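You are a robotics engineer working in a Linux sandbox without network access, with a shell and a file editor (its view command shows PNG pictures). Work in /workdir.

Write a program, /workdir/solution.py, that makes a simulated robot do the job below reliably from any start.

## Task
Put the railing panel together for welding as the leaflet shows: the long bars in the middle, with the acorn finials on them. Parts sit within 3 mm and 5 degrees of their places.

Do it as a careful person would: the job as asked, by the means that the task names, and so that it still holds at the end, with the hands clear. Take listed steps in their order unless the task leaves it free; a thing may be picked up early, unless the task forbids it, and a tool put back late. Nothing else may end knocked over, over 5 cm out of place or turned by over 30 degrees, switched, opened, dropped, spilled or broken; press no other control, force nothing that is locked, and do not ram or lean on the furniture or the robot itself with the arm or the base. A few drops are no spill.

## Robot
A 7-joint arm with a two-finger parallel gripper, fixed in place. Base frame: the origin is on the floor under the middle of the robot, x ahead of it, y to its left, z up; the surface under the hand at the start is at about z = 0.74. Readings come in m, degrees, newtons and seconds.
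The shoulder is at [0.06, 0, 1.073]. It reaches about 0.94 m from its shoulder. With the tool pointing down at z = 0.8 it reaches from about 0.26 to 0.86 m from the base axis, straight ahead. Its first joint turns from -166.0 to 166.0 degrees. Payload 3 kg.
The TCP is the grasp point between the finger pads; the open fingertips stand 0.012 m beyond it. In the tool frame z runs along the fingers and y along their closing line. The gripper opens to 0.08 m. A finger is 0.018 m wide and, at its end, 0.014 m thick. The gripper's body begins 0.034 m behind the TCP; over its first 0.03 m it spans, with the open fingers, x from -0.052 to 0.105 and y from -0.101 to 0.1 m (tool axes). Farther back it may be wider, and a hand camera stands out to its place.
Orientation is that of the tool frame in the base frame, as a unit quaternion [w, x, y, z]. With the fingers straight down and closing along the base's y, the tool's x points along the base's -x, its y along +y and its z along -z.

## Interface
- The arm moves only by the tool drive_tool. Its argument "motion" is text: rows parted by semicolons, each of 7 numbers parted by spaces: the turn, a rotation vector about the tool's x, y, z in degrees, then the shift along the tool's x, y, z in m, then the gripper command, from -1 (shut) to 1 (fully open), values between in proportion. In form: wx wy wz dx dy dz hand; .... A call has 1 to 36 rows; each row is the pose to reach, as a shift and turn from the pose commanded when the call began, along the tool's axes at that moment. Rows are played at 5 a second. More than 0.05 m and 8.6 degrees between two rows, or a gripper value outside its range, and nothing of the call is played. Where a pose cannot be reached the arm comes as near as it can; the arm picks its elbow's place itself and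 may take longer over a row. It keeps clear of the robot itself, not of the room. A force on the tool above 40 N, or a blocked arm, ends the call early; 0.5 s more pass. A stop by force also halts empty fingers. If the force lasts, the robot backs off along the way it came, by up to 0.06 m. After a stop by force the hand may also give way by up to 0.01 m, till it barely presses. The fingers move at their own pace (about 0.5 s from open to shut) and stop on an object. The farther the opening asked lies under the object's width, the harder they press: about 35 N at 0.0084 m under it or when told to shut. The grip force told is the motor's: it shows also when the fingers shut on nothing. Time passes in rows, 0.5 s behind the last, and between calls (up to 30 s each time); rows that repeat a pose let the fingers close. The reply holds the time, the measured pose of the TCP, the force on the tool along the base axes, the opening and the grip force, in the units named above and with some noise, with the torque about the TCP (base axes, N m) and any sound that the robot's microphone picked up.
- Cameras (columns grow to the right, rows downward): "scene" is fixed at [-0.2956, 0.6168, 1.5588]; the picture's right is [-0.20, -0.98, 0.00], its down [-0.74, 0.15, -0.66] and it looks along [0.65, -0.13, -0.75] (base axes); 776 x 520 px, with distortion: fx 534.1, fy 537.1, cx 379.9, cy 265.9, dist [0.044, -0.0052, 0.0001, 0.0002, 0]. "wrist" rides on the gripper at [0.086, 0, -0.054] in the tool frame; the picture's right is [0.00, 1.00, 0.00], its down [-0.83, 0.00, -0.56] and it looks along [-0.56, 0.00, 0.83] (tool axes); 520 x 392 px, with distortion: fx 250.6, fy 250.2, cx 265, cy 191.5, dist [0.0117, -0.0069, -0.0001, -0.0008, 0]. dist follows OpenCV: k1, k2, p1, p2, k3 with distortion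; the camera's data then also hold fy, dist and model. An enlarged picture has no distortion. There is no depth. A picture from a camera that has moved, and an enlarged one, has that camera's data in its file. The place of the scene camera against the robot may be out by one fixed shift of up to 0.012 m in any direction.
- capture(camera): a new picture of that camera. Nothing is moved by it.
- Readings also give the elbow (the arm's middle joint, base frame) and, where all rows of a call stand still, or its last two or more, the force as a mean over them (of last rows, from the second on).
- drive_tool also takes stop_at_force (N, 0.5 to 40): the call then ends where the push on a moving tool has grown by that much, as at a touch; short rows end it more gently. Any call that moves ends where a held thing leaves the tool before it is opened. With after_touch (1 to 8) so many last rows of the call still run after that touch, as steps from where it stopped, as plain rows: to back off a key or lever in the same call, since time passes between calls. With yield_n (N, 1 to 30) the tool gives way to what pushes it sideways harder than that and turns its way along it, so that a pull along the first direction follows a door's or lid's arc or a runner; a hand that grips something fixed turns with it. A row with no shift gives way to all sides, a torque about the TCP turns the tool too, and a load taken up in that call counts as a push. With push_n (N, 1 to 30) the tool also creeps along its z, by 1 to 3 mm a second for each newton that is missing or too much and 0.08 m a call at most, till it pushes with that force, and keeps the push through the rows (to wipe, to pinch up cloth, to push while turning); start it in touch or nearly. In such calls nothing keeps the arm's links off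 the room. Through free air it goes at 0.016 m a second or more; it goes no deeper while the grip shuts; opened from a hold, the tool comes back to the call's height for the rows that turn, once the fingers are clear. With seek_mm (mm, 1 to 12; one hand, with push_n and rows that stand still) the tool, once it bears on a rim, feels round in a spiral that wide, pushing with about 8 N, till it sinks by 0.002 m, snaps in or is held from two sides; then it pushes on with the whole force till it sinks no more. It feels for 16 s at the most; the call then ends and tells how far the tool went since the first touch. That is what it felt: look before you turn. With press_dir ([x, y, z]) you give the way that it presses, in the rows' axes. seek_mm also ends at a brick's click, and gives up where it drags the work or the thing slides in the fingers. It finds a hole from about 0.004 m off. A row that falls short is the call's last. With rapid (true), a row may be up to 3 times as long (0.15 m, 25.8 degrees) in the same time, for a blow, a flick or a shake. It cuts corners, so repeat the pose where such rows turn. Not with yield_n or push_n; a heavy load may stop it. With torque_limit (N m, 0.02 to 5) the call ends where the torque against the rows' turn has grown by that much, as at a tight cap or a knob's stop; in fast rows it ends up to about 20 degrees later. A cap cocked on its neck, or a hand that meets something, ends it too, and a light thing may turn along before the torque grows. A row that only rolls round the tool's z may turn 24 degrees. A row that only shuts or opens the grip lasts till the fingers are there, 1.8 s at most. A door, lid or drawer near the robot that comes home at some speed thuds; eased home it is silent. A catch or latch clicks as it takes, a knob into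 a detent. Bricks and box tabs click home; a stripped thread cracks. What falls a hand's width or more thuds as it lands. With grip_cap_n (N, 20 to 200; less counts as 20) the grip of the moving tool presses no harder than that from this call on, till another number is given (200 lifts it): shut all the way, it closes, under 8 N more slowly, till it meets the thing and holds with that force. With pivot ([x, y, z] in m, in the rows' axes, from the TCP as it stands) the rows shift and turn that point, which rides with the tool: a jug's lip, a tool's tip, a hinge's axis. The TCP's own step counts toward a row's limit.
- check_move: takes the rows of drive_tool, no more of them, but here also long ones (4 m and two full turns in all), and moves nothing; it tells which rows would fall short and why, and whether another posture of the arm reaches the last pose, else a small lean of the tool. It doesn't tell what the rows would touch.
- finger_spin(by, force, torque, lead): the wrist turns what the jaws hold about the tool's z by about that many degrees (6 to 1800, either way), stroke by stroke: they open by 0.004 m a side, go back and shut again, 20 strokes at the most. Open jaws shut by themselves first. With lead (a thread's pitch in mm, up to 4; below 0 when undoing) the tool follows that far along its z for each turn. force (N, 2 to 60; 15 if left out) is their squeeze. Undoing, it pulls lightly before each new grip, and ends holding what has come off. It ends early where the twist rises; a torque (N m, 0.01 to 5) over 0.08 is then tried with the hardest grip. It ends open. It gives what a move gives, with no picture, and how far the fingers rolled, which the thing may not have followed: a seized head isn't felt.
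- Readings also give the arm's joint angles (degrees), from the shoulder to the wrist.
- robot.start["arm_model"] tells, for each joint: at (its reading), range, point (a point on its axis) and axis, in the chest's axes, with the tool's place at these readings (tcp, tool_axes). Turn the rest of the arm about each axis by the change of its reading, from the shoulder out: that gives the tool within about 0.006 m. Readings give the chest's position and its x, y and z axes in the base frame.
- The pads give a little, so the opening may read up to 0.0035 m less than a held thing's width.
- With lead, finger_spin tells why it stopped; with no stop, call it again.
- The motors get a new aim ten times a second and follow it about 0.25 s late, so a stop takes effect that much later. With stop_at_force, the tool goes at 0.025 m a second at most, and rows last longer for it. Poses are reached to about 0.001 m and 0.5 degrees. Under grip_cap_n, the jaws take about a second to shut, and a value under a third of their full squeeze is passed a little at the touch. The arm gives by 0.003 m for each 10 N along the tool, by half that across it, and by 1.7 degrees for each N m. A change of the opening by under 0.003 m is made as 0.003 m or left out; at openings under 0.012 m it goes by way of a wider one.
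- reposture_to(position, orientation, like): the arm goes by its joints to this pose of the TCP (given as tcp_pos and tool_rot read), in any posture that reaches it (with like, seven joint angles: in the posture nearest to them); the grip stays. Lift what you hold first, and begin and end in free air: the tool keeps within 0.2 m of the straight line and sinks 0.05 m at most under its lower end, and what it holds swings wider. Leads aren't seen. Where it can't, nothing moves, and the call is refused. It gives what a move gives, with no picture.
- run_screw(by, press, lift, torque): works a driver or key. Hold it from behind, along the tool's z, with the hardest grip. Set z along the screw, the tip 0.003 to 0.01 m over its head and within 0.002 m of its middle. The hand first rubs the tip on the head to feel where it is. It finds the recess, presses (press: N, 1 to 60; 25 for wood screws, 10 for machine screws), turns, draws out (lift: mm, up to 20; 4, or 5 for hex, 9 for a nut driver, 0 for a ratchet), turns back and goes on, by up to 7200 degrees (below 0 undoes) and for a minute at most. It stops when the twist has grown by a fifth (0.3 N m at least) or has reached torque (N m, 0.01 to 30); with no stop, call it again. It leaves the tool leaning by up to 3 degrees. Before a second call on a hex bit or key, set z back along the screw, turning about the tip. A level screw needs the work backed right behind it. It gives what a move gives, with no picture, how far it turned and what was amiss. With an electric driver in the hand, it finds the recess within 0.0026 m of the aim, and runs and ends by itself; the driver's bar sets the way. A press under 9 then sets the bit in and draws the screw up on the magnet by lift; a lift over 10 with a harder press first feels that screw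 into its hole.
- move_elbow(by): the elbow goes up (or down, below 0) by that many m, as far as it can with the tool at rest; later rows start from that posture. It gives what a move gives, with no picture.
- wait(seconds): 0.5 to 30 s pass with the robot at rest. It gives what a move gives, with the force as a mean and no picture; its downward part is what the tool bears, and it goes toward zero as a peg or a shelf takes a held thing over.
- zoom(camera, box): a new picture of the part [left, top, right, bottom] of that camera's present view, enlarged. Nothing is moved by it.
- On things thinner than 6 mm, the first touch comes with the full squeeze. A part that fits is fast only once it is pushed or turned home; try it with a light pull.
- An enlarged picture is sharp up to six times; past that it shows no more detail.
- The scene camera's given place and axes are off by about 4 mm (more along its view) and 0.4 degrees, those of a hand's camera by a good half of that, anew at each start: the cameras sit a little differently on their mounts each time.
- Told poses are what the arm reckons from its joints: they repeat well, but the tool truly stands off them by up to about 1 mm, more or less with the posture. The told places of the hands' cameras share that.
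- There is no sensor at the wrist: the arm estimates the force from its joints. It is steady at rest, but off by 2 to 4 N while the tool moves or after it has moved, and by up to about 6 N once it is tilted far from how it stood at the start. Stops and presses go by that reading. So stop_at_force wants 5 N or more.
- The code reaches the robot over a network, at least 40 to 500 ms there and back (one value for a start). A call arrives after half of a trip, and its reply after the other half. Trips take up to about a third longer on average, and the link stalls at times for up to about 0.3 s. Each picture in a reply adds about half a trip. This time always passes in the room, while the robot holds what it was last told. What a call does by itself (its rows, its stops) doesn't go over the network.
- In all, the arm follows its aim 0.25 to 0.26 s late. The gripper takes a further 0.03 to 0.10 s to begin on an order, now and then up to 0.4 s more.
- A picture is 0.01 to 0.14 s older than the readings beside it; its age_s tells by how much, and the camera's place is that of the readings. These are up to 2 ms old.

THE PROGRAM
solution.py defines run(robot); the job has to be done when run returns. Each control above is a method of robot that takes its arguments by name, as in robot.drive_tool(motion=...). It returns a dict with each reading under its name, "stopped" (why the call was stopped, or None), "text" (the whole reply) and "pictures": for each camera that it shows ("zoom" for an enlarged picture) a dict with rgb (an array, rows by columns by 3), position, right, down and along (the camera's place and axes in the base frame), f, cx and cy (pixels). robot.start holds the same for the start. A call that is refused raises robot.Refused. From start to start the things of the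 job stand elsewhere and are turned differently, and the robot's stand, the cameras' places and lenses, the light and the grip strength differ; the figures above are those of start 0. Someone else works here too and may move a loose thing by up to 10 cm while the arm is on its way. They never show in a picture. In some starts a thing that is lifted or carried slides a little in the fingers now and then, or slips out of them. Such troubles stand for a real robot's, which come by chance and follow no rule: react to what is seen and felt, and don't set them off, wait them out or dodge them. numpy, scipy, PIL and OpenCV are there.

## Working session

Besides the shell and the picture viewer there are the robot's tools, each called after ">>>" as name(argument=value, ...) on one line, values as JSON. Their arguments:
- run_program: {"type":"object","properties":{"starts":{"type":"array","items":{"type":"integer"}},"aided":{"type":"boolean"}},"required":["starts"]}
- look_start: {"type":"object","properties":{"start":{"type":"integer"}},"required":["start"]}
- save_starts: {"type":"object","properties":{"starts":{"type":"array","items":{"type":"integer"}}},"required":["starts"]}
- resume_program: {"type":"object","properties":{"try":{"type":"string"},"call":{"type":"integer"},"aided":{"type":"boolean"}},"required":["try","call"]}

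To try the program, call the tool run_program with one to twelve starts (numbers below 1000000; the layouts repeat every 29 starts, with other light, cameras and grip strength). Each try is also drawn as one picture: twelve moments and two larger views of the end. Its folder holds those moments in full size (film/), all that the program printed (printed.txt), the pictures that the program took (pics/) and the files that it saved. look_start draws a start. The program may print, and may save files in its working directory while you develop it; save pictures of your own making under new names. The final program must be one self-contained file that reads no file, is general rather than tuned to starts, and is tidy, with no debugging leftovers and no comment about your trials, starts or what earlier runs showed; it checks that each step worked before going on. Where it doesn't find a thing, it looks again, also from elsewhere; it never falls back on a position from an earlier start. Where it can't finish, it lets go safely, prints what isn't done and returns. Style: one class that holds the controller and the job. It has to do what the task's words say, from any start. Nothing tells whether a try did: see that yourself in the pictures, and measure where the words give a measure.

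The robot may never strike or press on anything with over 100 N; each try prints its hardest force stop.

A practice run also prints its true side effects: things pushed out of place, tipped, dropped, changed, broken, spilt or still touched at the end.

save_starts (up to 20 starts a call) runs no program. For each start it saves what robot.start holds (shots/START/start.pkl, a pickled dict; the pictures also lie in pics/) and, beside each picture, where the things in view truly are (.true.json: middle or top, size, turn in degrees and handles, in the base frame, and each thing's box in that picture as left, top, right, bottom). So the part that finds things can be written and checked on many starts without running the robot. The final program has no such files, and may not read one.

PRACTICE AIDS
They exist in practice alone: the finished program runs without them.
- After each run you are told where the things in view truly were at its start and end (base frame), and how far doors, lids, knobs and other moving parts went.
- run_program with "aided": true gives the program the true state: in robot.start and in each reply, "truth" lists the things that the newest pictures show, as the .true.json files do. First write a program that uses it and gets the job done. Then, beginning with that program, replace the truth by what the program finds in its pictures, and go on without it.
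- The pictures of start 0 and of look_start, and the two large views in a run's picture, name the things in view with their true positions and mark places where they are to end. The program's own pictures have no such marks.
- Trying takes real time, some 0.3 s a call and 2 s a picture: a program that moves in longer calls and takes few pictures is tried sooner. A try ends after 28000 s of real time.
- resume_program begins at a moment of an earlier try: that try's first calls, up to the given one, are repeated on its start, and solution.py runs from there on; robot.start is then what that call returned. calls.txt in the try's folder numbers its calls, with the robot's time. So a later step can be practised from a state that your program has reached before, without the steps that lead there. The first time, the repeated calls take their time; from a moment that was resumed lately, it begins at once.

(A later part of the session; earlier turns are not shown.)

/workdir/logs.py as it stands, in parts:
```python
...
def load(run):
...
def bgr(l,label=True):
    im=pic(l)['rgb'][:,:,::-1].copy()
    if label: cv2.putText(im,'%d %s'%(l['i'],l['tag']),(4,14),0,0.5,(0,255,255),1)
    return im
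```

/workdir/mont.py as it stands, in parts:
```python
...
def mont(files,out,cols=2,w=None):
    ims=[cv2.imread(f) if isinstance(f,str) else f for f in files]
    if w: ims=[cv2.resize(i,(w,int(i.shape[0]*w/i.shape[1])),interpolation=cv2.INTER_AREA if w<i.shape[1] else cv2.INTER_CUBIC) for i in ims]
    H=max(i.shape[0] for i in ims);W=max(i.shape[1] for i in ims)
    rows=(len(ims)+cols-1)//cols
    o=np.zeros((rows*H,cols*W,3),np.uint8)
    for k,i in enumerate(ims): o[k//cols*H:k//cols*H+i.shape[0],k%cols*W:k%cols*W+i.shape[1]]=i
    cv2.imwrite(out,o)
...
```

```bash
cd /workdir && cat src/shapes.py && cat src/vision.py
```

```text
def box(low, high, axes=np.eye(3)):
    low, high = np.array(low, float), np.array(high, float)
    return Record(round=False, centre=(low + high) / 2, half=(high - low) / 2)


def circle_edges(centre, radius, below, above, sharp, count=48):
    """Edges round a level circle between two faces, each given by its (outward, upward) normal."""
    out = np.array([level(a) for a in (np.arange(count) + 0.5) * 360 / count])
    faces = [n[0] * out + n[1] * UP for n in (below, above)]
    return np.column_stack([centre + radius * out, np.cross(UP, out), *faces, np.full(count, sharp)])


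def line_edges(a, b, one, other, sharp, step=0.004):
    """Edges along a straight line between two faces."""
    a, b = np.array(a, float), np.array(b, float)
    count = max(1, round(np.linalg.norm(b - a) / step))
    points = a + np.outer((np.arange(count) + 0.5) / count, b - a)
    return np.column_stack([points, np.tile([*unit(b - a), *one, *other, sharp], (count, 1))])


def turned_shape(profile, tone, bore=0.0, socket=0.0, step=0.002):
    """A body of revolution about z from its outer (radius, height) profile in mm, centred on its middle."""
    profile = np.array(profile, float) / 1000
    profile[:, 1] -= profile[-1, 1] / 2
    run = unit(np.diff(profile, axis=0))
    normals = [(0, -1), *np.column_stack([run[:, 1], -run[:, 0]]), (0, 1)]
    edges = []
    for (r, z), below, above in zip(profile, normals, normals[1:]):
        edges.append(circle_edges(z * UP, r, below, above, np.dot(below, above) < 0.85))
    for (r0, z0), (r1, z1), n in zip(profile, profile[1:], normals[1:]):
        for a in np.arange(0, 360, 7.5):
            faces = [n[0] * level(a + side) + n[1] * UP for side in (-3.75, 3.75)]
            edges.append(line_edges(r0 * level(a) + z0 * UP, r1 * level(a) + z1 * UP, *faces, False, step))
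    half = profile[-1, 1]
    if bore or socket:
        edges.append(circle_edges(-half * UP, bore or socket, (0, -1), (-1, 0), True))
    if bore:
        edges.append(circle_edges(half * UP, bore, (0, 1), (-1, 0), True))
    solid = Record(round=True, radii=profile[:, 0], heights=profile[:, 1], bore=bore)
    size = np.array([profile[:, 0].max(), profile[:, 0].max(), half])
    return Record(solids=[solid], edges=np.vstack(edges), tone=tone, half=size, reach=np.linalg.norm(size[1:]))


def box_edges(solid, rounding=0.0):
    """Edges of a box; those along x may be rounded."""
    edges = []
    for axis in range(3):
        along, one, other = np.roll(np.eye(3), -axis, axis=0)
        for a, b in itertools.product((one, -one), (other, -other)):
            middle, span = solid.centre + (a + b) * solid.half, along * solid.half
            if axis or not rounding:
                edges.append(line_edges(middle - span, middle + span, a, b, True))
                continue
            fan = [a * np.cos(t) + b * np.sin(t) for t in np.linspace(0, np.pi / 2, 7)]
            for n0, n1 in zip(fan, fan[1:]):
                point = middle + rounding * (unit(n0 + n1) - a - b)
                edges.append(line_edges(point - span, point + span, n0, n1, False))
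    return edges


def block_shape(boxes, tone, rounding=0.0, holes=(), hole=0.0, faces=(1,)):
    """A body of boxes, the first of which may be rounded and drilled from above."""
    edges = box_edges(boxes[0], rounding) + [e for solid in boxes[1:] for e in box_edges(solid)]
    for x, side in itertools.product(holes, faces):
        centre = boxes[0].centre + [x, 0, side * boxes[0].half[2]]
        edges.append(circle_edges(centre, hole, (0, side), (0, side), True, 32))
    size = np.max([np.abs(solid.centre) + solid.half for solid in boxes], axis=0)
    return Record(solids=boxes, edges=np.vstack(edges), tone=tone, half=size, reach=np.linalg.norm(size))


def bar_shape(length):
    return turned_shape([(6.3, 0), (8, 2), (8, length - 2), (6.3, length)], "steel", bore=0.006, step=0.004)


PITCH = 0.0665
HOLES = PITCH * np.array([-1.5, -0.5, 0.5, 1.5])
RACK_HOLES = 0.05 * np.array([-1.5, -0.5, 0.5, 1.5])
SOCKET = [(12, 0), (12, 15), (7, 20)]
BALL = [(14 * np.sin(a), 33 - 14 * np.cos(a)) for a in np.radians(np.linspace(32, 177, 16))]
ACORN = [(10, 22), (12.5, 25.5), (13.5, 30), (13, 34), (11.5, 38), (9, 42), (5.5, 46), (1.8, 49)]
SHAPES = {
    "long bar": bar_shape(180),
    "short bar": bar_shape(152),
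    "sleeve": turned_shape([(12.5, 0), (12.5, 25)], "steel", bore=0.0087),
    "ring": turned_shape([(24, 0), (24, 20)], "black", bore=0.0215),
    "ball finial": turned_shape(SOCKET + BALL, "black", socket=0.0086),
    "acorn finial": turned_shape(SOCKET + ACORN, "brass", socket=0.0086),
    "rail": block_shape([box([-0.125, -0.015, -0.0075], [0.125, 0.015, 0.0075])], "steel", 0.002, HOLES, 0.0087, (1, -1)),
    "base": block_shape([box([-0.14, -0.02, 0.006], [0.14, 0.02, 0.036]), box([-0.14, -0.06, 0], [-0.1, 0.06, 0.006]),
                         box([0.1, -0.06, 0], [0.14, 0.06, 0.006])], "steel", 0.003, HOLES, 0.0084),
    "rack": block_shape([box([-0.1, -0.022, 0], [0.1, 0.022, 0.035])], "wood"),
    "tray": block_shape([box([-0.1, -0.03, 0], [0.1, 0.03, 0.012])], "wood"),
}


def thing(kind, p, axes=np.eye(3), shape=None):
    return Record(kind=kind, shape=shape or SHAPES[kind], p=np.array(p, float), axes=np.array(axes, float))


def distance(body, points, hollow=False):
    """Signed distance of points from a body; never more than the true one."""
    local = (points - body.p) @ body.axes
    gaps = []
    for solid in body.shape.solids:
        if solid.round:
            r, z = np.hypot(local[..., 0], local[..., 1]), local[..., 2]
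            side, end = r - np.interp(z, solid.heights, solid.radii), np.abs(z) - solid.heights[-1]
            if hollow and solid.bore:
                side = np.maximum(side, solid.bore - r)
            over = np.stack([side, end], axis=-1)
        else:
            over = np.abs(local - solid.centre) - solid.half
        gaps.append(np.linalg.norm(np.maximum(over, 0), axis=-1) + np.minimum(over.max(axis=-1), 0))
    return np.min(gaps, axis=0)


def finger_boxes(opening):
    """The two fingers in tool axes."""
    steps = [(0.009, 0.0, 0.014, -0.009, 0.012), (0.0095, 0.006, 0.023, -0.02, -0.007), (0.0105, 0.012, 0.029, -0.036, -0.017)]
    return [box([-x, min(s * (opening / 2 + y0), s * (opening / 2 + y1)), z0],
                [x, max(s * (opening / 2 + y0), s * (opening / 2 + y1)), z1])
            for x, y0, y1, z0, z1 in steps for s in (-1, 1)]


PALM = [box([-0.02, -0.101, -0.052], [0.02, 0.101, -0.034]), box([-0.024, -0.102, -0.075], [0.024, 0.102, -0.052]),
        box([-0.032, -0.104, -0.125], [0.032, 0.104, -0.075]), box([-0.052, -0.017, -0.086], [-0.028, 0.017, -0.0445]),
        box([0.068, -0.015, -0.08], [0.105, 0.015, -0.047]), box([0.08, -0.015, -0.047], [0.098, 0.015, -0.038]),
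        box([0.03, -0.006, -0.11], [0.075, 0.006, -0.072]), box([-0.085, -0.04, -0.16], [0.045, 0.04, -0.105])]


def loose_shape(boxes):
    size = np.max([np.abs(solid.centre) + solid.half for solid in boxes], axis=0)
    return Record(solids=boxes, half=size, reach=np.linalg.norm(size))


def project(view, points):
    """Pixels and depths of points."""
    local = (points - view.eye) @ view.axes
    depth = np.maximum(local[..., 2], 1e-3)
    return view.centre + view.f * local[..., :2] / depth[..., None], depth


def pixel_motion(view, points, motion):
    """How far the pixels of points move when the points make a small motion."""
    return (project(view, points + 1e-4 * motion)[0] - project(view, points)[0]) / 1e-4


def in_frame(view, pixels, border=2):
    height, width = view.rgb.shape[:2]
    return (pixels >= border).all(axis=-1) & (pixels[..., 0] < width - 1 - border) & (pixels[..., 1] < height - 1 - border)


def hidden(points, eye, body, margin):
    """Which points are hidden from the eye by a body."""
    rays = unit(eye - points)
    nearest = ((body.p - points) * rays).sum(axis=1)
    close = np.linalg.norm(points + rays * nearest[:, None] - body.p, axis=1) < body.shape.reach + margin + 0.001
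    result = np.zeros(len(points), bool)
    if close.any():
        steps = nearest[close, None] + np.arange(-body.shape.reach, body.shape.reach, 0.002)
        ahead = (steps > 0.0005) & (steps < np.linalg.norm(eye - points[close], axis=1)[:, None])
        gaps = distance(body, points[close, None] + steps[..., None] * rays[close, None], hollow=True)
        result[close] = ((gaps < margin) & ahead).any(axis=1)
    return result


def outline(body, view, others=()):
    """Points on the visible edges of a body, and the picture's unit normals across them."""
    edges = body.shape.edges
    sight = (view.eye - body.p) @ body.axes - edges[:, :3]
    one, other = (edges[:, 6:9] * sight).sum(axis=1) > 0, (edges[:, 9:12] * sight).sum(axis=1) > 0
    keep = (one != other) | ((edges[:, 12] > 0) & one)
    edges, sight = edges[keep], sight[keep]
    tangents = np.where(edges[:, 12:] > 0, edges[:, 3:6], unit(np.cross(edges[:, 6:9] + edges[:, 9:12], sight)))
    points, tangents = body.p + edges[:, :3] @ body.axes.T, tangents @ body.axes.T
    seen = ~hidden(points, view.eye, body, -0.0003)
    for cover in others:
        seen[seen] = ~hidden(points[seen], view.eye, cover, 0.0003)
    along = unit(pixel_motion(view, points[seen], tangents[seen]))
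    return points[seen], np.column_stack([along[:, 1], -along[:, 0]])


def silhouette(view, bodies):
    """Mask of the pixels that bodies cover."""
    total = np.zeros(view.rgb.shape[:2], np.uint8)
    rim = np.array([level(a) for a in range(0, 360, 15)])
    signs = np.array(list(itertools.product((-1, 1), repeat=3)))

    def hull_mask(body, pieces):
        mask = np.zeros_like(total)
        for piece in pieces:
            pixels, depth = project(view, body.p + piece @ body.axes.T)
            if depth.max() > 0.01:
                hull = cv2.convexHull(np.clip(pixels * 16, -1e6, 1e6).astype(np.int32))
                cv2.fillConvexPoly(mask, hull, 1, shift=4)
        return mask

    for body in bodies:
        for solid in body.shape.solids:
            if not solid.round:
                total |= hull_mask(body, [solid.centre + signs * solid.half])
                continue
            rings = [r * rim + z * UP for r, z in zip(solid.radii, solid.heights)]
            mask = hull_mask(body, [np.vstack(pair) for pair in zip(rings, rings[1:])])
            if solid.bore > 0.02:
                ends = [hull_mask(body, [solid.bore * rim + z * UP]) for z in solid.heights[[0, -1]]]
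                mask &= 1 - (ends[0] & ends[1])
            total |= mask
    return total > 0


def sample(image, pixels):
    """Bilinear look-up at a two-dimensional array of pixels."""
    return cv2.remap(image, pixels.astype(np.float32), None, cv2.INTER_LINEAR, borderMode=cv2.BORDER_CONSTANT)


def smoothed(view, sigma):
    """The picture on a scale on which edges in light and shade weigh alike."""
    return cv2.GaussianBlur(np.sqrt(view.rgb.astype(np.float32) + 8), (0, 0), sigma)


def edge_field(view, sigma):
    """Per pixel, the doubled direction of its edge, of length near 1 on any clear edge."""
    if sigma not in view.fields:
        image = smoothed(view, sigma)
        gx, gy = (cv2.Sobel(image, cv2.CV_32F, *d, scale=sigma / 8) for d in ((1, 0), (0, 1)))
        xx, yy, xy = (gx * gx).sum(axis=2), (gy * gy).sum(axis=2), (gx * gy).sum(axis=2)
        image = None
        view.fields[sigma] = np.dstack([xx - yy, 2 * xy]) / (xx + yy + 0.2 ** 2)[..., None]
    return view.fields[sigma]


def slide(body, view, others, directions, radius):
    """Moves a body along two directions to where its edges match best; returns it with the match (0 to 1)."""
    points, normals = outline(body, view, others)
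    if len(points) < 12:
        return body, 0.0
    pick = np.linspace(0, len(points) - 1, min(len(points), 200)).astype(int)
    points, normals = points[pick], normals[pick]
    pixels, depth = project(view, points)
    scale = view.f / np.median(depth)
    sigma = float(np.clip(2.0 ** np.round(np.log2(max(radius / 14, 0.0005) * scale)), 1, 8))
    count = int(np.ceil(radius * scale / sigma))
    grid = np.array([g for g in itertools.product(range(-count, count + 1), repeat=2) if np.hypot(*g) <= count + 0.5])
    grid = grid * sigma / scale
    moves = np.stack([pixel_motion(view, points, d) for d in directions], axis=1)
    where = pixels + np.einsum("gk,pkc->gpc", grid, moves)
    doubled = np.column_stack([normals[:, 0] ** 2 - normals[:, 1] ** 2, 2 * normals[:, 0] * normals[:, 1]])
    usable = sample(view.usable, where)
    match = ((sample(edge_field(view, sigma), where) * doubled).sum(axis=2) * usable).sum(axis=1)
    match /= np.maximum(usable.sum(axis=1), 0.4 * len(points))
    best = match.argmax()
    return thing(body.kind, body.p + grid[best] @ np.array(directions), body.axes), float(match[best])


def find_edges(view, points, normals, window):
    """For each outline point, the offset in pixels to the picture's nearest clear edge, and a weight."""
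    if "smooth" not in view.fields:
        view.fields["smooth"] = smoothed(view, 0.9)
    pixels = project(view, points)[0]
    steps = np.arange(-np.ceil(window) - 2, np.ceil(window) + 2.1, 0.5)
    line = pixels[:, None] + steps[:, None] * normals[:, None]
    along = np.column_stack([-normals[:, 1], normals[:, 0]])[:, None]
    colours = np.mean([sample(view.fields["smooth"], line + k * along) for k in (-1.5, 0, 1.5)], axis=0)
    strength, steps = np.linalg.norm(colours[:, 2:] - colours[:, :-2], axis=2), steps[1:-1]
    left, middle, right = strength[:, :-2], strength[:, 1:-1], strength[:, 2:]
    clear = middle ** 2 / (middle ** 2 + 0.2 ** 2)
    merit = ((middle >= left) & (middle > right)) * clear * middle ** 0.25 * np.exp(-(steps[1:-1] / window) ** 2)
    row, best = np.arange(len(points)), merit.argmax(axis=1)
    a, b, c = left[row, best], middle[row, best], right[row, best]
    offsets = steps[1:-1][best] + 0.25 * np.clip((c - a) / np.maximum(2 * b - a - c, 1e-6), -1, 1)
    usable = (sample(view.usable, line[:, [0, -1]]) > 0.99).all(axis=1)
    return offsets, clear[row, best] * (merit[row, best] > 0) * usable, usable


def fit(body, view, others, shifts, turns=(), window=0.002):
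    """Fits a body to the picture's edges by (direction, spread) shifts and turns; returns it with the share that fits."""
    freedoms = [(np.array(d) * spread, np.zeros(3)) for d, spread in shifts]
    freedoms += [(np.zeros(3), np.array(d) * np.radians(spread)) for d, spread in turns]
    linear, angular = (np.array(column) for column in zip(*freedoms))
    start, amounts, share = body, np.zeros(len(freedoms)), 0.0
    for narrowing in (1, 0.6, 0.35, 0.2):
        points, normals = outline(body, view, others)
        if len(points) < 12:
            return start, 0.0
        scale = view.f / np.median(project(view, points)[1])
        tolerance = max(0.7, 0.0002 * scale)
        span = max(window * narrowing * scale, 1.8 * tolerance)
        offsets, weights, usable = find_edges(view, points, normals, span)
        slopes = np.column_stack([(pixel_motion(view, points, v + np.cross(w, points - body.p)) * normals).sum(axis=1)
                                  for v, w in freedoms])
        step = np.zeros(len(freedoms))
        for width in np.geomspace(span, max(tolerance, span / 3), 6):
            trust = 0.2 * weights / (1 + ((offsets - slopes @ step) / width) ** 2) ** 2 / tolerance ** 2
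            step = np.linalg.solve((slopes.T * trust) @ slopes + np.eye(len(step)), (slopes.T * trust) @ offsets - amounts)
        amounts += step
        body = thing(body.kind, start.p + amounts @ linear, turn(amounts @ angular) @ start.axes)
        fits = weights * (np.abs(offsets - slopes @ step) < 1.5 * tolerance)
        share = fits.sum() / max(usable.sum(), 0.3 * len(points), 20)
    return body, float(share)
```

```bash
cd /workdir && cat vt.py logs.py mont.py lib0.py src/rec.py src/tail.py src/exp1.py src/exp1b.py src/exp2.py; nproc; free -g
```

```text
import sys
for f in ('geo','shapes','vision'): exec(open(f'/workdir/src/{f}.py').read())
from logs import *; from mont import mont
from lib0 import rot_of
NAMES={'railing base':'base','short round bar':'short bar','long round bar':'long bar','spacer sleeve':'sleeve','ball finial':'ball finial','acorn finial':'acorn finial','drilled rail':'rail','tube ring':'ring'}
def from_truth(t):
    k=NAMES[t['name']];p=np.array(t['centre']);R=turn(UP*np.radians(t['yaw']))
    if k=='ring': R=R@turn([np.pi/2,0,0])
    if k=='base': p[2]=0.74
    if k in('sleeve','ball finial','acorn finial','rail') and p[2]<0.77: p[2]=0.74+SHAPES[k].half[2]
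    return thing(k,p,R)
def mkview(l,cal=np.zeros(6)):
    c=pic(l);A=np.column_stack([c['right'],c['down'],c['along']])
    v=Record(rgb=c['rgb'],eye=c['position']+A@cal[:3],axes=A@turn(cal[3:]),told=(c['position'],A),f=c['f'],centre=np.array([c['cx'],c['cy']]),fields={})
    v.hand=thing('hand',l['tcp'],rot_of({'tool_rot':l['rot']}),loose_shape(finger_boxes(l['width'])+PALM[:1]))
    m=cv2.dilate(silhouette(v,[v.hand]).astype(np.uint8),np.ones((5,5),np.uint8))
    v.usable=(1-m).astype(np.float32);v.usable[[0,1,-1,-2]]=0;v.usable[:,[0,1,-1,-2]]=0
    return v
def draw(v,bodies,others=(),k=2,im=None,col=(0,255,0)):
    if im is None:
        im=v.rgb[:,:,::-1].copy();im[v.usable<.5]=im[v.usable<.5]*[1,1,.6];im=cv2.resize(im,None,fx=k,fy=k,interpolation=cv2.INTER_CUBIC)
    for b in bodies:
        P,N=outline(b,v,[o for o in others if o is not b])
        for u in project(v,P)[0]:
            if abs(u).max()<3000: cv2.circle(im,tuple(((u+.5)*k*16-8).astype(int)),14,col,-1,cv2.LINE_AA,4)
    return im
X_,Y_=np.eye(3)[:2]
import pickle,glob,cv2,numpy as np,os
def load(run):
    if not os.path.isdir(run): run=glob.glob('runs/%03d_*'%int(run))[0]
    L=pickle.load(open(run+'/log.pkl','rb'))
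    files=sorted(glob.glob(run+'/pics/*.png'));k=0
    for i,l in enumerate(L):
        l['i']=i;l['run']=run
        for c in sorted(l['pics']):
            if k<len(files): l['pics'][c]['file']=files[k]
            k+=1
    return L
def pic(l,c=None):
    p=dict(l['pics'][c or sorted(l['pics'])[-1]]);p['rgb']=cv2.imread(p['file'])[:,:,::-1].copy();return p
def bgr(l,label=True):
    im=pic(l)['rgb'][:,:,::-1].copy()
    if label: cv2.putText(im,'%d %s'%(l['i'],l['tag']),(4,14),0,0.5,(0,255,255),1)
    return im
import sys, cv2, numpy as np
def mont(files,out,cols=2,w=None):
    ims=[cv2.imread(f) if isinstance(f,str) else f for f in files]
    if w: ims=[cv2.resize(i,(w,int(i.shape[0]*w/i.shape[1])),interpolation=cv2.INTER_AREA if w<i.shape[1] else cv2.INTER_CUBIC) for i in ims]
    H=max(i.shape[0] for i in ims);W=max(i.shape[1] for i in ims)
    rows=(len(ims)+cols-1)//cols
    o=np.zeros((rows*H,cols*W,3),np.uint8)
    for k,i in enumerate(ims): o[k//cols*H:k//cols*H+i.shape[0],k%cols*W:k%cols*W+i.shape[1]]=i
    cv2.imwrite(out,o)
if __name__=='__main__':
    mont(sys.argv[4:],sys.argv[1],int(sys.argv[2]),int(sys.argv[3]) or None)
import numpy as np, time, pickle
from scipy.spatial.transform import Rotation as Rot
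def rot_of(r):
    w,x,y,z=r['tool_rot']; return Rot.from_quat([x,y,z,w]).as_matrix()
def down(yaw,tilt=0):
    # tool x points along heading yaw
    c,s=np.cos(np.radians(yaw)),np.sin(np.radians(yaw))
    R=np.array([[c,s,0],[s,-c,0],[0,0,-1.]])
    return R@Rot.from_euler('y',tilt,degrees=True).as_matrix()
class B:
    def __init__(s,robot):
        s.robot=robot; s.r=robot.start; s.g=1.0; s.log=[]
    @property
    def p(s): return np.array(s.r['tcp_pos'])
    @property
    def R(s): return rot_of(s.r)
    def go(s,p,R=None,step=0.04,hold=0,g=None,**k):
        if g is not None: s.g=g
        R=s.R if R is None else R
        d=s.R.T@(np.array(p)-s.p); w=Rot.from_matrix(s.R.T@R).as_rotvec(degrees=True)
        n=int(max(1,np.ceil(np.linalg.norm(d)/step),np.ceil(np.linalg.norm(w)/8)))
        rows=[list(w*i/n)+list(d*i/n)+[s.g] for i in range(1,n+1)]
        rows+=[rows[-1]]*hold
        t=time.time()
        s.r=s.robot.drive_tool(motion=';'.join(' '.join('%.5f'%v for v in r) for r in rows),**k)
        print('go',np.round(p,4),'err mm',np.round((s.p-p)*1e3,1),'deg',np.round(Rot.from_matrix(s.R@R.T).as_rotvec(degrees=True),2),'F',s.r['ft_force'],'w',s.r['width'],s.r['stopped'],'q',s.r['joint angles'],'t',s.r['time_s'],list(s.r.get('pictures',{})),round(time.time()-t,1))
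        return s.r
    def zoomat(s,cam,P,half,name=''):
        c=s.cam(cam); d=np.array(P)-c['position']; z=d@c['along']
        u=c['cx']+c['f']*(d@c['right'])/z; v=c['cy']+c['f']*(d@c['down'])/z; h=half*c['f']/z
        H,W=c['rgb'].shape[:2]
        box=[int(max(0,u-h*W/H)),int(max(0,v-h)),int(min(W,u+h*W/H)),int(min(H,v+h))]
        r=s.robot.zoom(camera=cam,box=box)
        s.log.append(dict(name=name,pic=r['pictures']['zoom'],r={k:v for k,v in s.r.items() if k!='pictures'},box=box))
        print('zoom',len(s.log),name,box,r['text'],r['pictures']['zoom']['rgb'].shape,r['pictures']['zoom']['f'])
    def cam(s,cam):
        c=dict(s.robot.start['pictures'][cam])
        if cam=='wrist':
            p0=np.array(s.robot.start['tcp_pos']);R0=rot_of(s.robot.start);M=s.R@R0.T
            c['position']=s.p+M@(c['position']-p0)
            for k in('right','down','along'): c[k]=M@c[k]
        return c


# ---- development only ----
import pickle, time, traceback
class Recorder:
    def __init__(s, robot):
        s._r = robot; s.start = robot.start; s.Refused = robot.Refused; s.log = []; s.last = robot.start; s.tag = ''; s.truth = {}
        s._keep('start', {}, robot.start)
    def _keep(s, name, k, r):
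        pics = {c: {a: b for a, b in p.items() if a != 'rgb'} for c, p in r.get('pictures', {}).items()}
        for c, p in r.get('pictures', {}).items():
            pics[c]['file'] = 'p%03d_%s.png' % (len(s.log), c)
        if 'tcp_pos' in r: s.last = r
        s.log.append(dict(name=name, args=k, tag=s.tag, pics=pics, reply={a: b for a, b in r.items() if a != 'pictures'},
                          tcp=s.last['tcp_pos'], rot=s.last['tool_rot'], width=s.last['width']))
    def __getattr__(s, name):
        f = getattr(s._r, name)
        def call(**k):
            r = f(**k); s._keep(name, k, r); return r
        return call
    def save(s):
        pickle.dump(s.log, open('log.pkl', 'wb'))
def run(robot):
    robot=Recorder(robot)
    import io,contextlib
    buf=io.StringIO()
    with contextlib.redirect_stdout(buf):
        try: job(robot)
        except Exception: traceback.print_exc(file=buf)
    open('out.txt','w').write(buf.getvalue()); robot.save()

class X:
    def __init__(s, robot):
        s.robot=robot; s.take(robot.start); s.cp,s.cR=s.p.copy(),s.R.copy(); s.open=0.08; s.things=[]
    def take(s,r):
        s.r=r; s.p=np.array(r['tcp_pos']); w,x,y,z=r['tool_rot']; s.R=Rotation.from_quat([x,y,z,w]).as_matrix()
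    def play(s,poses,**k):
        for i in range(0,len(poses),20):
            part=poses[i:i+20]
            rows=[[*np.degrees(turn_vector(s.cR.T@R)),*(s.cR.T@(p-s.cp)),s.open/0.04-1] for p,R in part]
            s.take(s.robot.drive_tool(motion='; '.join(' '.join('%.5f'%v for v in r) for r in rows),**k))
            s.cp,s.cR=part[-1][0].copy(),part[-1][1].copy()
            e=(s.p-s.cp)*1e3
            print('%3d'%(len(s.robot.log)-1),s.robot.tag,np.round(s.p,4),'e',np.round(e,1),np.round(np.degrees(turn_vector(s.R@s.cR.T)),2),'F',s.r['ft_force'],'w',s.r['width'],s.r['finger_force'],'q3',s.r['joint angles'][2],s.r['stopped'] or '',[l for l in s.r['text'].split('\n') if 'sound' in l or 'heard' in l] or '')
            if s.r['stopped'] or np.linalg.norm(e)>8:
                s.cp,s.cR=s.p.copy(),s.R.copy(); return False
        return True
    def line(s,p,R=None,step=0.03,hold=0,**k):
        R=s.cR if R is None else R; p=np.array(p,float); w=turn_vector(s.cR.T@R)
        n=int(max(1,np.ceil(np.linalg.norm(p-s.cp)/step),np.ceil(np.degrees(np.linalg.norm(w))/8)))
        return s.play([(s.cp+(p-s.cp)*i/n,s.cR@turn(w*i/n)) for i in range(1,n+1)]+[(p,R)]*hold,**k)
    def travel(s,p,h,pitch=0):
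        a0=bearing(s.cp);a1=bearing(p);r0=np.hypot(*(s.cp-SHOULDER)[:2]);r1=np.hypot(*(p-SHOULDER)[:2])
        y=s.cR[:,1];h0=heading_of(y)+90;p0=np.degrees(np.arcsin(s.cR[:,2]@level(h0)))
        rel0=wrap(h0-a0-225);rel1=wrap(h-a1-225)
        n=int(max(1,np.ceil(np.linalg.norm(p-s.cp)/0.035),np.ceil((abs(rel1-rel0+a1-a0)+abs(pitch-p0))/8)))
        out=[]
        for i in range(1,n+1):
            t=i/n;a=a0+(a1-a0)*t;q=SHOULDER+level(a)*(r0+(r1-r0)*t);q[2]=s.cp[2]+(p[2]-s.cp[2])*t
            out.append((q,pointing(a+225+rel0+(rel1-rel0)*t,p0+(pitch-p0)*t)))
        s.play(out+[out[-1]])
    def grip(s,w,**k):
        s.open=w; s.play([(s.cp,s.cR)],**k)
    def shot(s,P=None,half=0.05,cam='wrist'):
        c=CAM[cam]
        if P is None: r=s.robot.capture(camera=cam)
        else:
            if cam=='wrist':
                pos=s.p+s.R@[.0855,0,-.054];A=s.R@np.array([[0,1,0],[-.827,0,-.562],[-.562,0,.827]]).T
            else: pos=c['position'];A=np.array([c['right'],c['down'],c['along']]).T
            d=(P-pos)@A;u=c['cx']+c['f']*d[0]/d[2];v=c['cy']+c['f']*d[1]/d[2];h=half*c['f']/d[2];H,W=c['rgb'].shape[:2]
            r=s.robot.zoom(camera=cam,box=[int(max(0,u-h*W/H)),int(max(0,v-h)),int(min(W,u+h*W/H)),int(min(H,v+h))])
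        for t in r.get('truth',[]):
            s.things=[o for o in s.things if o['name']!=t['name'] or np.linalg.norm(np.subtract(o['centre'],t['centre']))>0.005]+[t]
        return r
    def survey(s):
        s.things=list(s.robot.start.get('truth',[]))
        mid=bearing(np.mean([t['centre'] for t in s.things if t['name'] in('railing base','drilled rail','long round bar')],0))
        s.robot.tag='survey'
        s.line([*s.cp[:2],1.08])
        for a in np.arange(mid-55,mid+66,22):
            p=SHOULDER+level(a)*0.58;p[2]=1.07
            s.travel(p,a+270,22); s.shot()
def job(robot):
    s=X(robot); s.survey()
    get=lambda n:[t for t in s.things if n in t['name']]
    print([(t['name'],t['centre'],t['yaw']) for t in s.things if 'ring' in t['name']])
    b=get('base')[0];bc=np.array(b['centre']);bc[2]=0;yaw=b['yaw'];u=level(yaw)
    holes=[bc+u*k*0.0665 for k in(-1.5,-.5,.5,1.5)]
    def near(h,period,p): return bearing(p)+225+wrap(h-bearing(p)-225,period)
    def pick(t,z,h,w,H=1.0):
        c=np.array(t['centre']);c[2]=0
        s.travel(c+UP*max(H,0.97),h); s.open=w
        s.line(c+UP*(z+0.07),hold=1); s.shot(np.array(t['centre'])+UP*max(0,t['size'][2]/2-0.02),0.035 if 'rail' not in t['name'] else 0.09)
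        s.line(c+UP*z,hold=2); s.grip(0.0); s.line(c+UP*H); 
    def show(P,half):
        r=s.shot(P,half)
        print([(t['name'],t['centre'],t['yaw'],t['tilt']) for t in r['truth'] if np.linalg.norm((np.array(t['centre'])-bc)[:2])<0.12])
    for t,k in zip(get('long')+get('short'),(1,2,0,3)):
        robot.tag='bar%d'%k; L=t['size'][2]; 
        pick(t,0.744+L-0.006,near(t['yaw']+90,180,np.array(t['centre'])),0.04,1.12)
        h=near(yaw+90,180,holes[k]) if k in(1,2) else yaw+(180 if k==0 else 0)
        s.travel(holes[k]+UP*1.12,h); s.line(holes[k]+UP*(0.776+L-0.006+0.005),hold=2)
        s.shot(s.p,0.025); show(holes[k]+UP*0.78,0.025)
        s.line(holes[k]+UP*(0.742+L-0.006),step=0.005,stop_at_force=8); s.grip(0.04); s.line(holes[k]+UP*1.0); show(holes[k]+UP*(0.748+L),0.03)
    tops=[.9,.928,.928,.9]
    for t,k in zip(get('sleeve'),(1,2,0,3)):
        robot.tag='sleeve%d'%k
        pick(t,0.757,bearing(np.array(t['centre']))+180,0.05)
        h=near(yaw+90,180,holes[k]) if k in(1,2) else yaw+(180 if k==0 else 0)
        s.travel(holes[k]+UP*1.0,h); s.line(holes[k]+UP*(tops[k]+0.017+0.008),hold=2); s.shot(s.p+UP*-0.015,0.035)
        s.line(holes[k]+UP*0.898,step=0.005,stop_at_force=8); s.grip(0.04); s.line(holes[k]+UP*1.0); show(holes[k]+UP*.8,0.06)
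    def rail(t):
        pick(t,0.754,near(t['yaw'],180,np.array(t['centre'])),0.06)
        s.travel(bc+UP*1.0,near(yaw,180,bc)); s.line(bc+UP*(0.928+0.014+0.006),hold=2); s.shot(); s.shot(bc+UP*.9,0.1,'scene')
        s.line(bc+UP*0.898,step=0.005,stop_at_force=8); s.shot(bc+UP*.9,0.1,'scene'); s.grip(0.05); s.line(bc+UP*1.0); show(bc+UP*.8,0.1); s.shot(bc+UP*.85,0.1,'scene')
    robot.tag='rail0'; rail(get('drilled')[0])
    for t,k in zip(get('tube ring'),(-1,0,1)):
        robot.tag='ring%d'%k; c=bc+u*k*0.0665
        pick(t,0.790,near(t['yaw'],180,np.array(t['centre'])),0.05)
        s.travel(c+UP*1.02,near(yaw,180,c)); s.line(c+UP*0.99,hold=2); s.shot(s.p+UP*-0.025,0.04)
        s.line(c+UP*0.898,step=0.005,stop_at_force=8); s.shot(bc+UP*.87,0.08,'scene'); s.grip(0.03); s.line(c+UP*1.0); show(bc+UP*.8,0.1)
    robot.tag='rail1'; rail(get('drilled')[1])
    for t,k in zip(get('ball')+get('acorn'),(0,3,1,2)):
        robot.tag='finial%d'%k
        pick(t,0.758,bearing(np.array(t['centre']))+180,0.05,1.02)
        s.travel(holes[k]+UP*1.02,near(yaw+90,180,holes[k])); s.line(holes[k]+UP*(tops[k]+0.018+0.008),hold=2); s.shot(s.p,0.04)
        s.line(holes[k]+UP*(tops[k]-0.01),step=0.005,stop_at_force=8); s.grip(0.045); s.line(holes[k]+UP*1.02); show(holes[k]+UP*tops[k],0.05)
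    s.shot(bc+UP*.85,0.12,'scene')
def run(robot):
    robot=Recorder(robot)
    try: job(robot)
    except Exception: traceback.print_exc(file=__import__('sys').stdout)
    robot.save(); print('\n'*1, '.'*1500)
def job(robot):
    s=X(robot); s.things=list(robot.start['truth'])
    def full():
        r=robot.zoom(camera='wrist',box=[0,0,520,392])
        for t in r.get('truth',[]):
            s.things=[o for o in s.things if o['name']!=t['name'] or np.linalg.norm(np.subtract(o['centre'],t['centre']))>0.005]+[t]
    b=[t for t in s.things if 'base' in t['name']][0]; bc=np.array(b['centre']);bc[2]=0
    bar=np.mean([t['centre'] for t in s.things if 'bar' in t['name']],0)
    mid=bearing(bar)
    robot.tag='survey'
    s.line([*s.cp[:2],1.08])
    for a in np.arange(mid-110,mid+30,22):
        p=SHOULDER+level(a)*0.58;p[2]=1.07
        s.travel(p,a+270,22); full()
    robot.tag='rack'
    a=bearing(bar); p=bar.copy(); p[2]=1.05
    if np.hypot(*(p-SHOULDER)[:2])>0.7: p=SHOULDER+level(a)*0.7;p[2]=1.05
    s.travel(p,a+270,0); full()
    robot.tag='calib'; a=bearing(bc)
    for rel,pitch,z in((330,0,.96),(255,0,.96),(180,0,.96),(105,0,.96),(105,30,.96),(270,30,.96)):
        s.travel(bc+UP*z,a+rel,pitch); s.shot(bc+UP*0.776,0.11)
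2
               total        used        free      shared  buff/cache   available
Mem:               3           0           3           0           0           3
Swap:              0           0           0
```

View /workdir/start0/pics/000_scene.png

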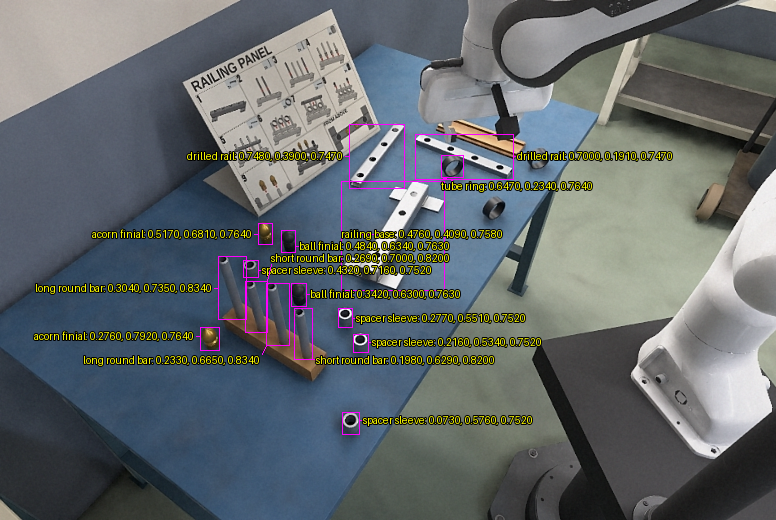

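```bash
cd /workdir && python -c "
from logs import *; from mont import mont
L=load('runs/007_start0')
print([(l['i'],l['tag']) for l in L if l['pics']])
mont([bgr(l) for l in L if l['pics'] and l['i']>0][:12],'v/a.png',4,500)
"; cat shots/0/pics/*scene*.true.json | head -c 2500
```

```text
[(0, ''), (3, 'survey'), (5, 'survey'), (7, 'survey'), (9, 'survey'), (11, 'survey'), (13, 'survey'), (15, 'survey'), (17, 'rack'), (19, 'calib'), (21, 'calib'), (23, 'calib'), (25, 'calib'), (27, 'calib'), (30, 'calib')]
{"time_s": 0.0, "things": [{"name": "railing base", "centre": [0.476, 0.409, 0.758], "size": [0.28, 0.12, 0.036], "yaw": 144.0, "tilt": 0, "foot_top_z": [0.74, 0.776], "box": [341, 181, 444, 290]}, {"name": "short round bar", "centre": [0.198, 0.629, 0.82], "size": [0.016, 0.016, 0.152], "yaw": -45.0, "tilt": 0, "foot_top_z": [0.744, 0.896], "box": [294, 308, 312, 359]}, {"name": "spacer sleeve", "centre": [0.432, 0.716, 0.752], "size": [0.025, 0.025, 0.025], "yaw": -168.0, "tilt": 0, "foot_top_z": [0.74, 0.765], "box": [243, 260, 258, 277]}, {"name": "ball finial", "centre": [0.484, 0.634, 0.763], "size": [0.028, 0.028, 0.047], "yaw": 21.0, "tilt": 0, "foot_top_z": [0.74, 0.787], "box": [281, 230, 295, 252]}, {"name": "long round bar", "centre": [0.304, 0.735, 0.834], "size": [0.016, 0.016, 0.18], "yaw": -45.0, "tilt": 0, "foot_top_z": [0.744, 0.924], "box": [218, 256, 246, 319]}, {"name": "spacer sleeve", "centre": [0.277, 0.551, 0.752], "size": [0.025, 0.025, 0.025], "yaw": 169.0, "tilt": 0, "foot_top_z": [0.74, 0.765], "box": [338, 308, 352, 327]}, {"name": "acorn finial", "centre": [0.276, 0.792, 0.764], "size": [0.027, 0.027, 0.049], "yaw": 149.0, "tilt": 0, "foot_top_z": [0.74, 0.789], "box": [200, 327, 219, 350]}, {"name": "long round bar", "centre": [0.233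, 0.665, 0.834], "size": [0.016, 0.016, 0.18], "yaw": -45.0, "tilt": 0, "foot_top_z": [0.744, 0.924], "box": [266, 283, 289, 345]}, {"name": "spacer sleeve", "centre": [0.073, 0.576, 0.752], "size": [0.025, 0.025, 0.025], "yaw": 3.0, "tilt": 0, "foot_top_z": [0.74, 0.765], "box": [342, 412, 359, 434]}, {"name": "acorn finial", "centre": [0.517, 0.681, 0.764], "size": [0.027, 0.027, 0.049], "yaw": -102.0, "tilt": 0, "foot_top_z": [0.74, 0.789], "box": [258, 223, 272, 244]}, {"name": "short round bar", "centre": [0.269, 0.7, 0.82], "size": [0.016, 0.016, 0.152], "yaw": -45.0, "tilt": 0, "foot_top_z": [0.744, 0.896], "box": [245, 281, 267, 332]}, {"name": "spacer sleeve", "centre": [0.216, 0.534, 0.752], "size": [0.025, 0.025, 0.025], "yaw": -44.0, "tilt": 0, "foot_top_z": [0.74, 0.765], "box": [353, 334, 368, 352]}, {"name": "ball finial", "centre": [0.342, 0.63, 0.763], "size": [0.028, 0.028, 0.047], "yaw": -150.0, "tilt": 0, "foot_top_z": [0.74, 0.787], "box": [291, 283, 306, 306]}, {"name": "drilled rail", "centre": [0.748, 0.39, 0.747], "size": [0.25, 0.03, 0.015], "yaw": 143.0, "tilt": 0, "foot_top_z": [0.74, 0.755], "box": [349, 124, 404, 188]}, {"name": "drilled rail", "centre": [0.7, 0.191,
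```

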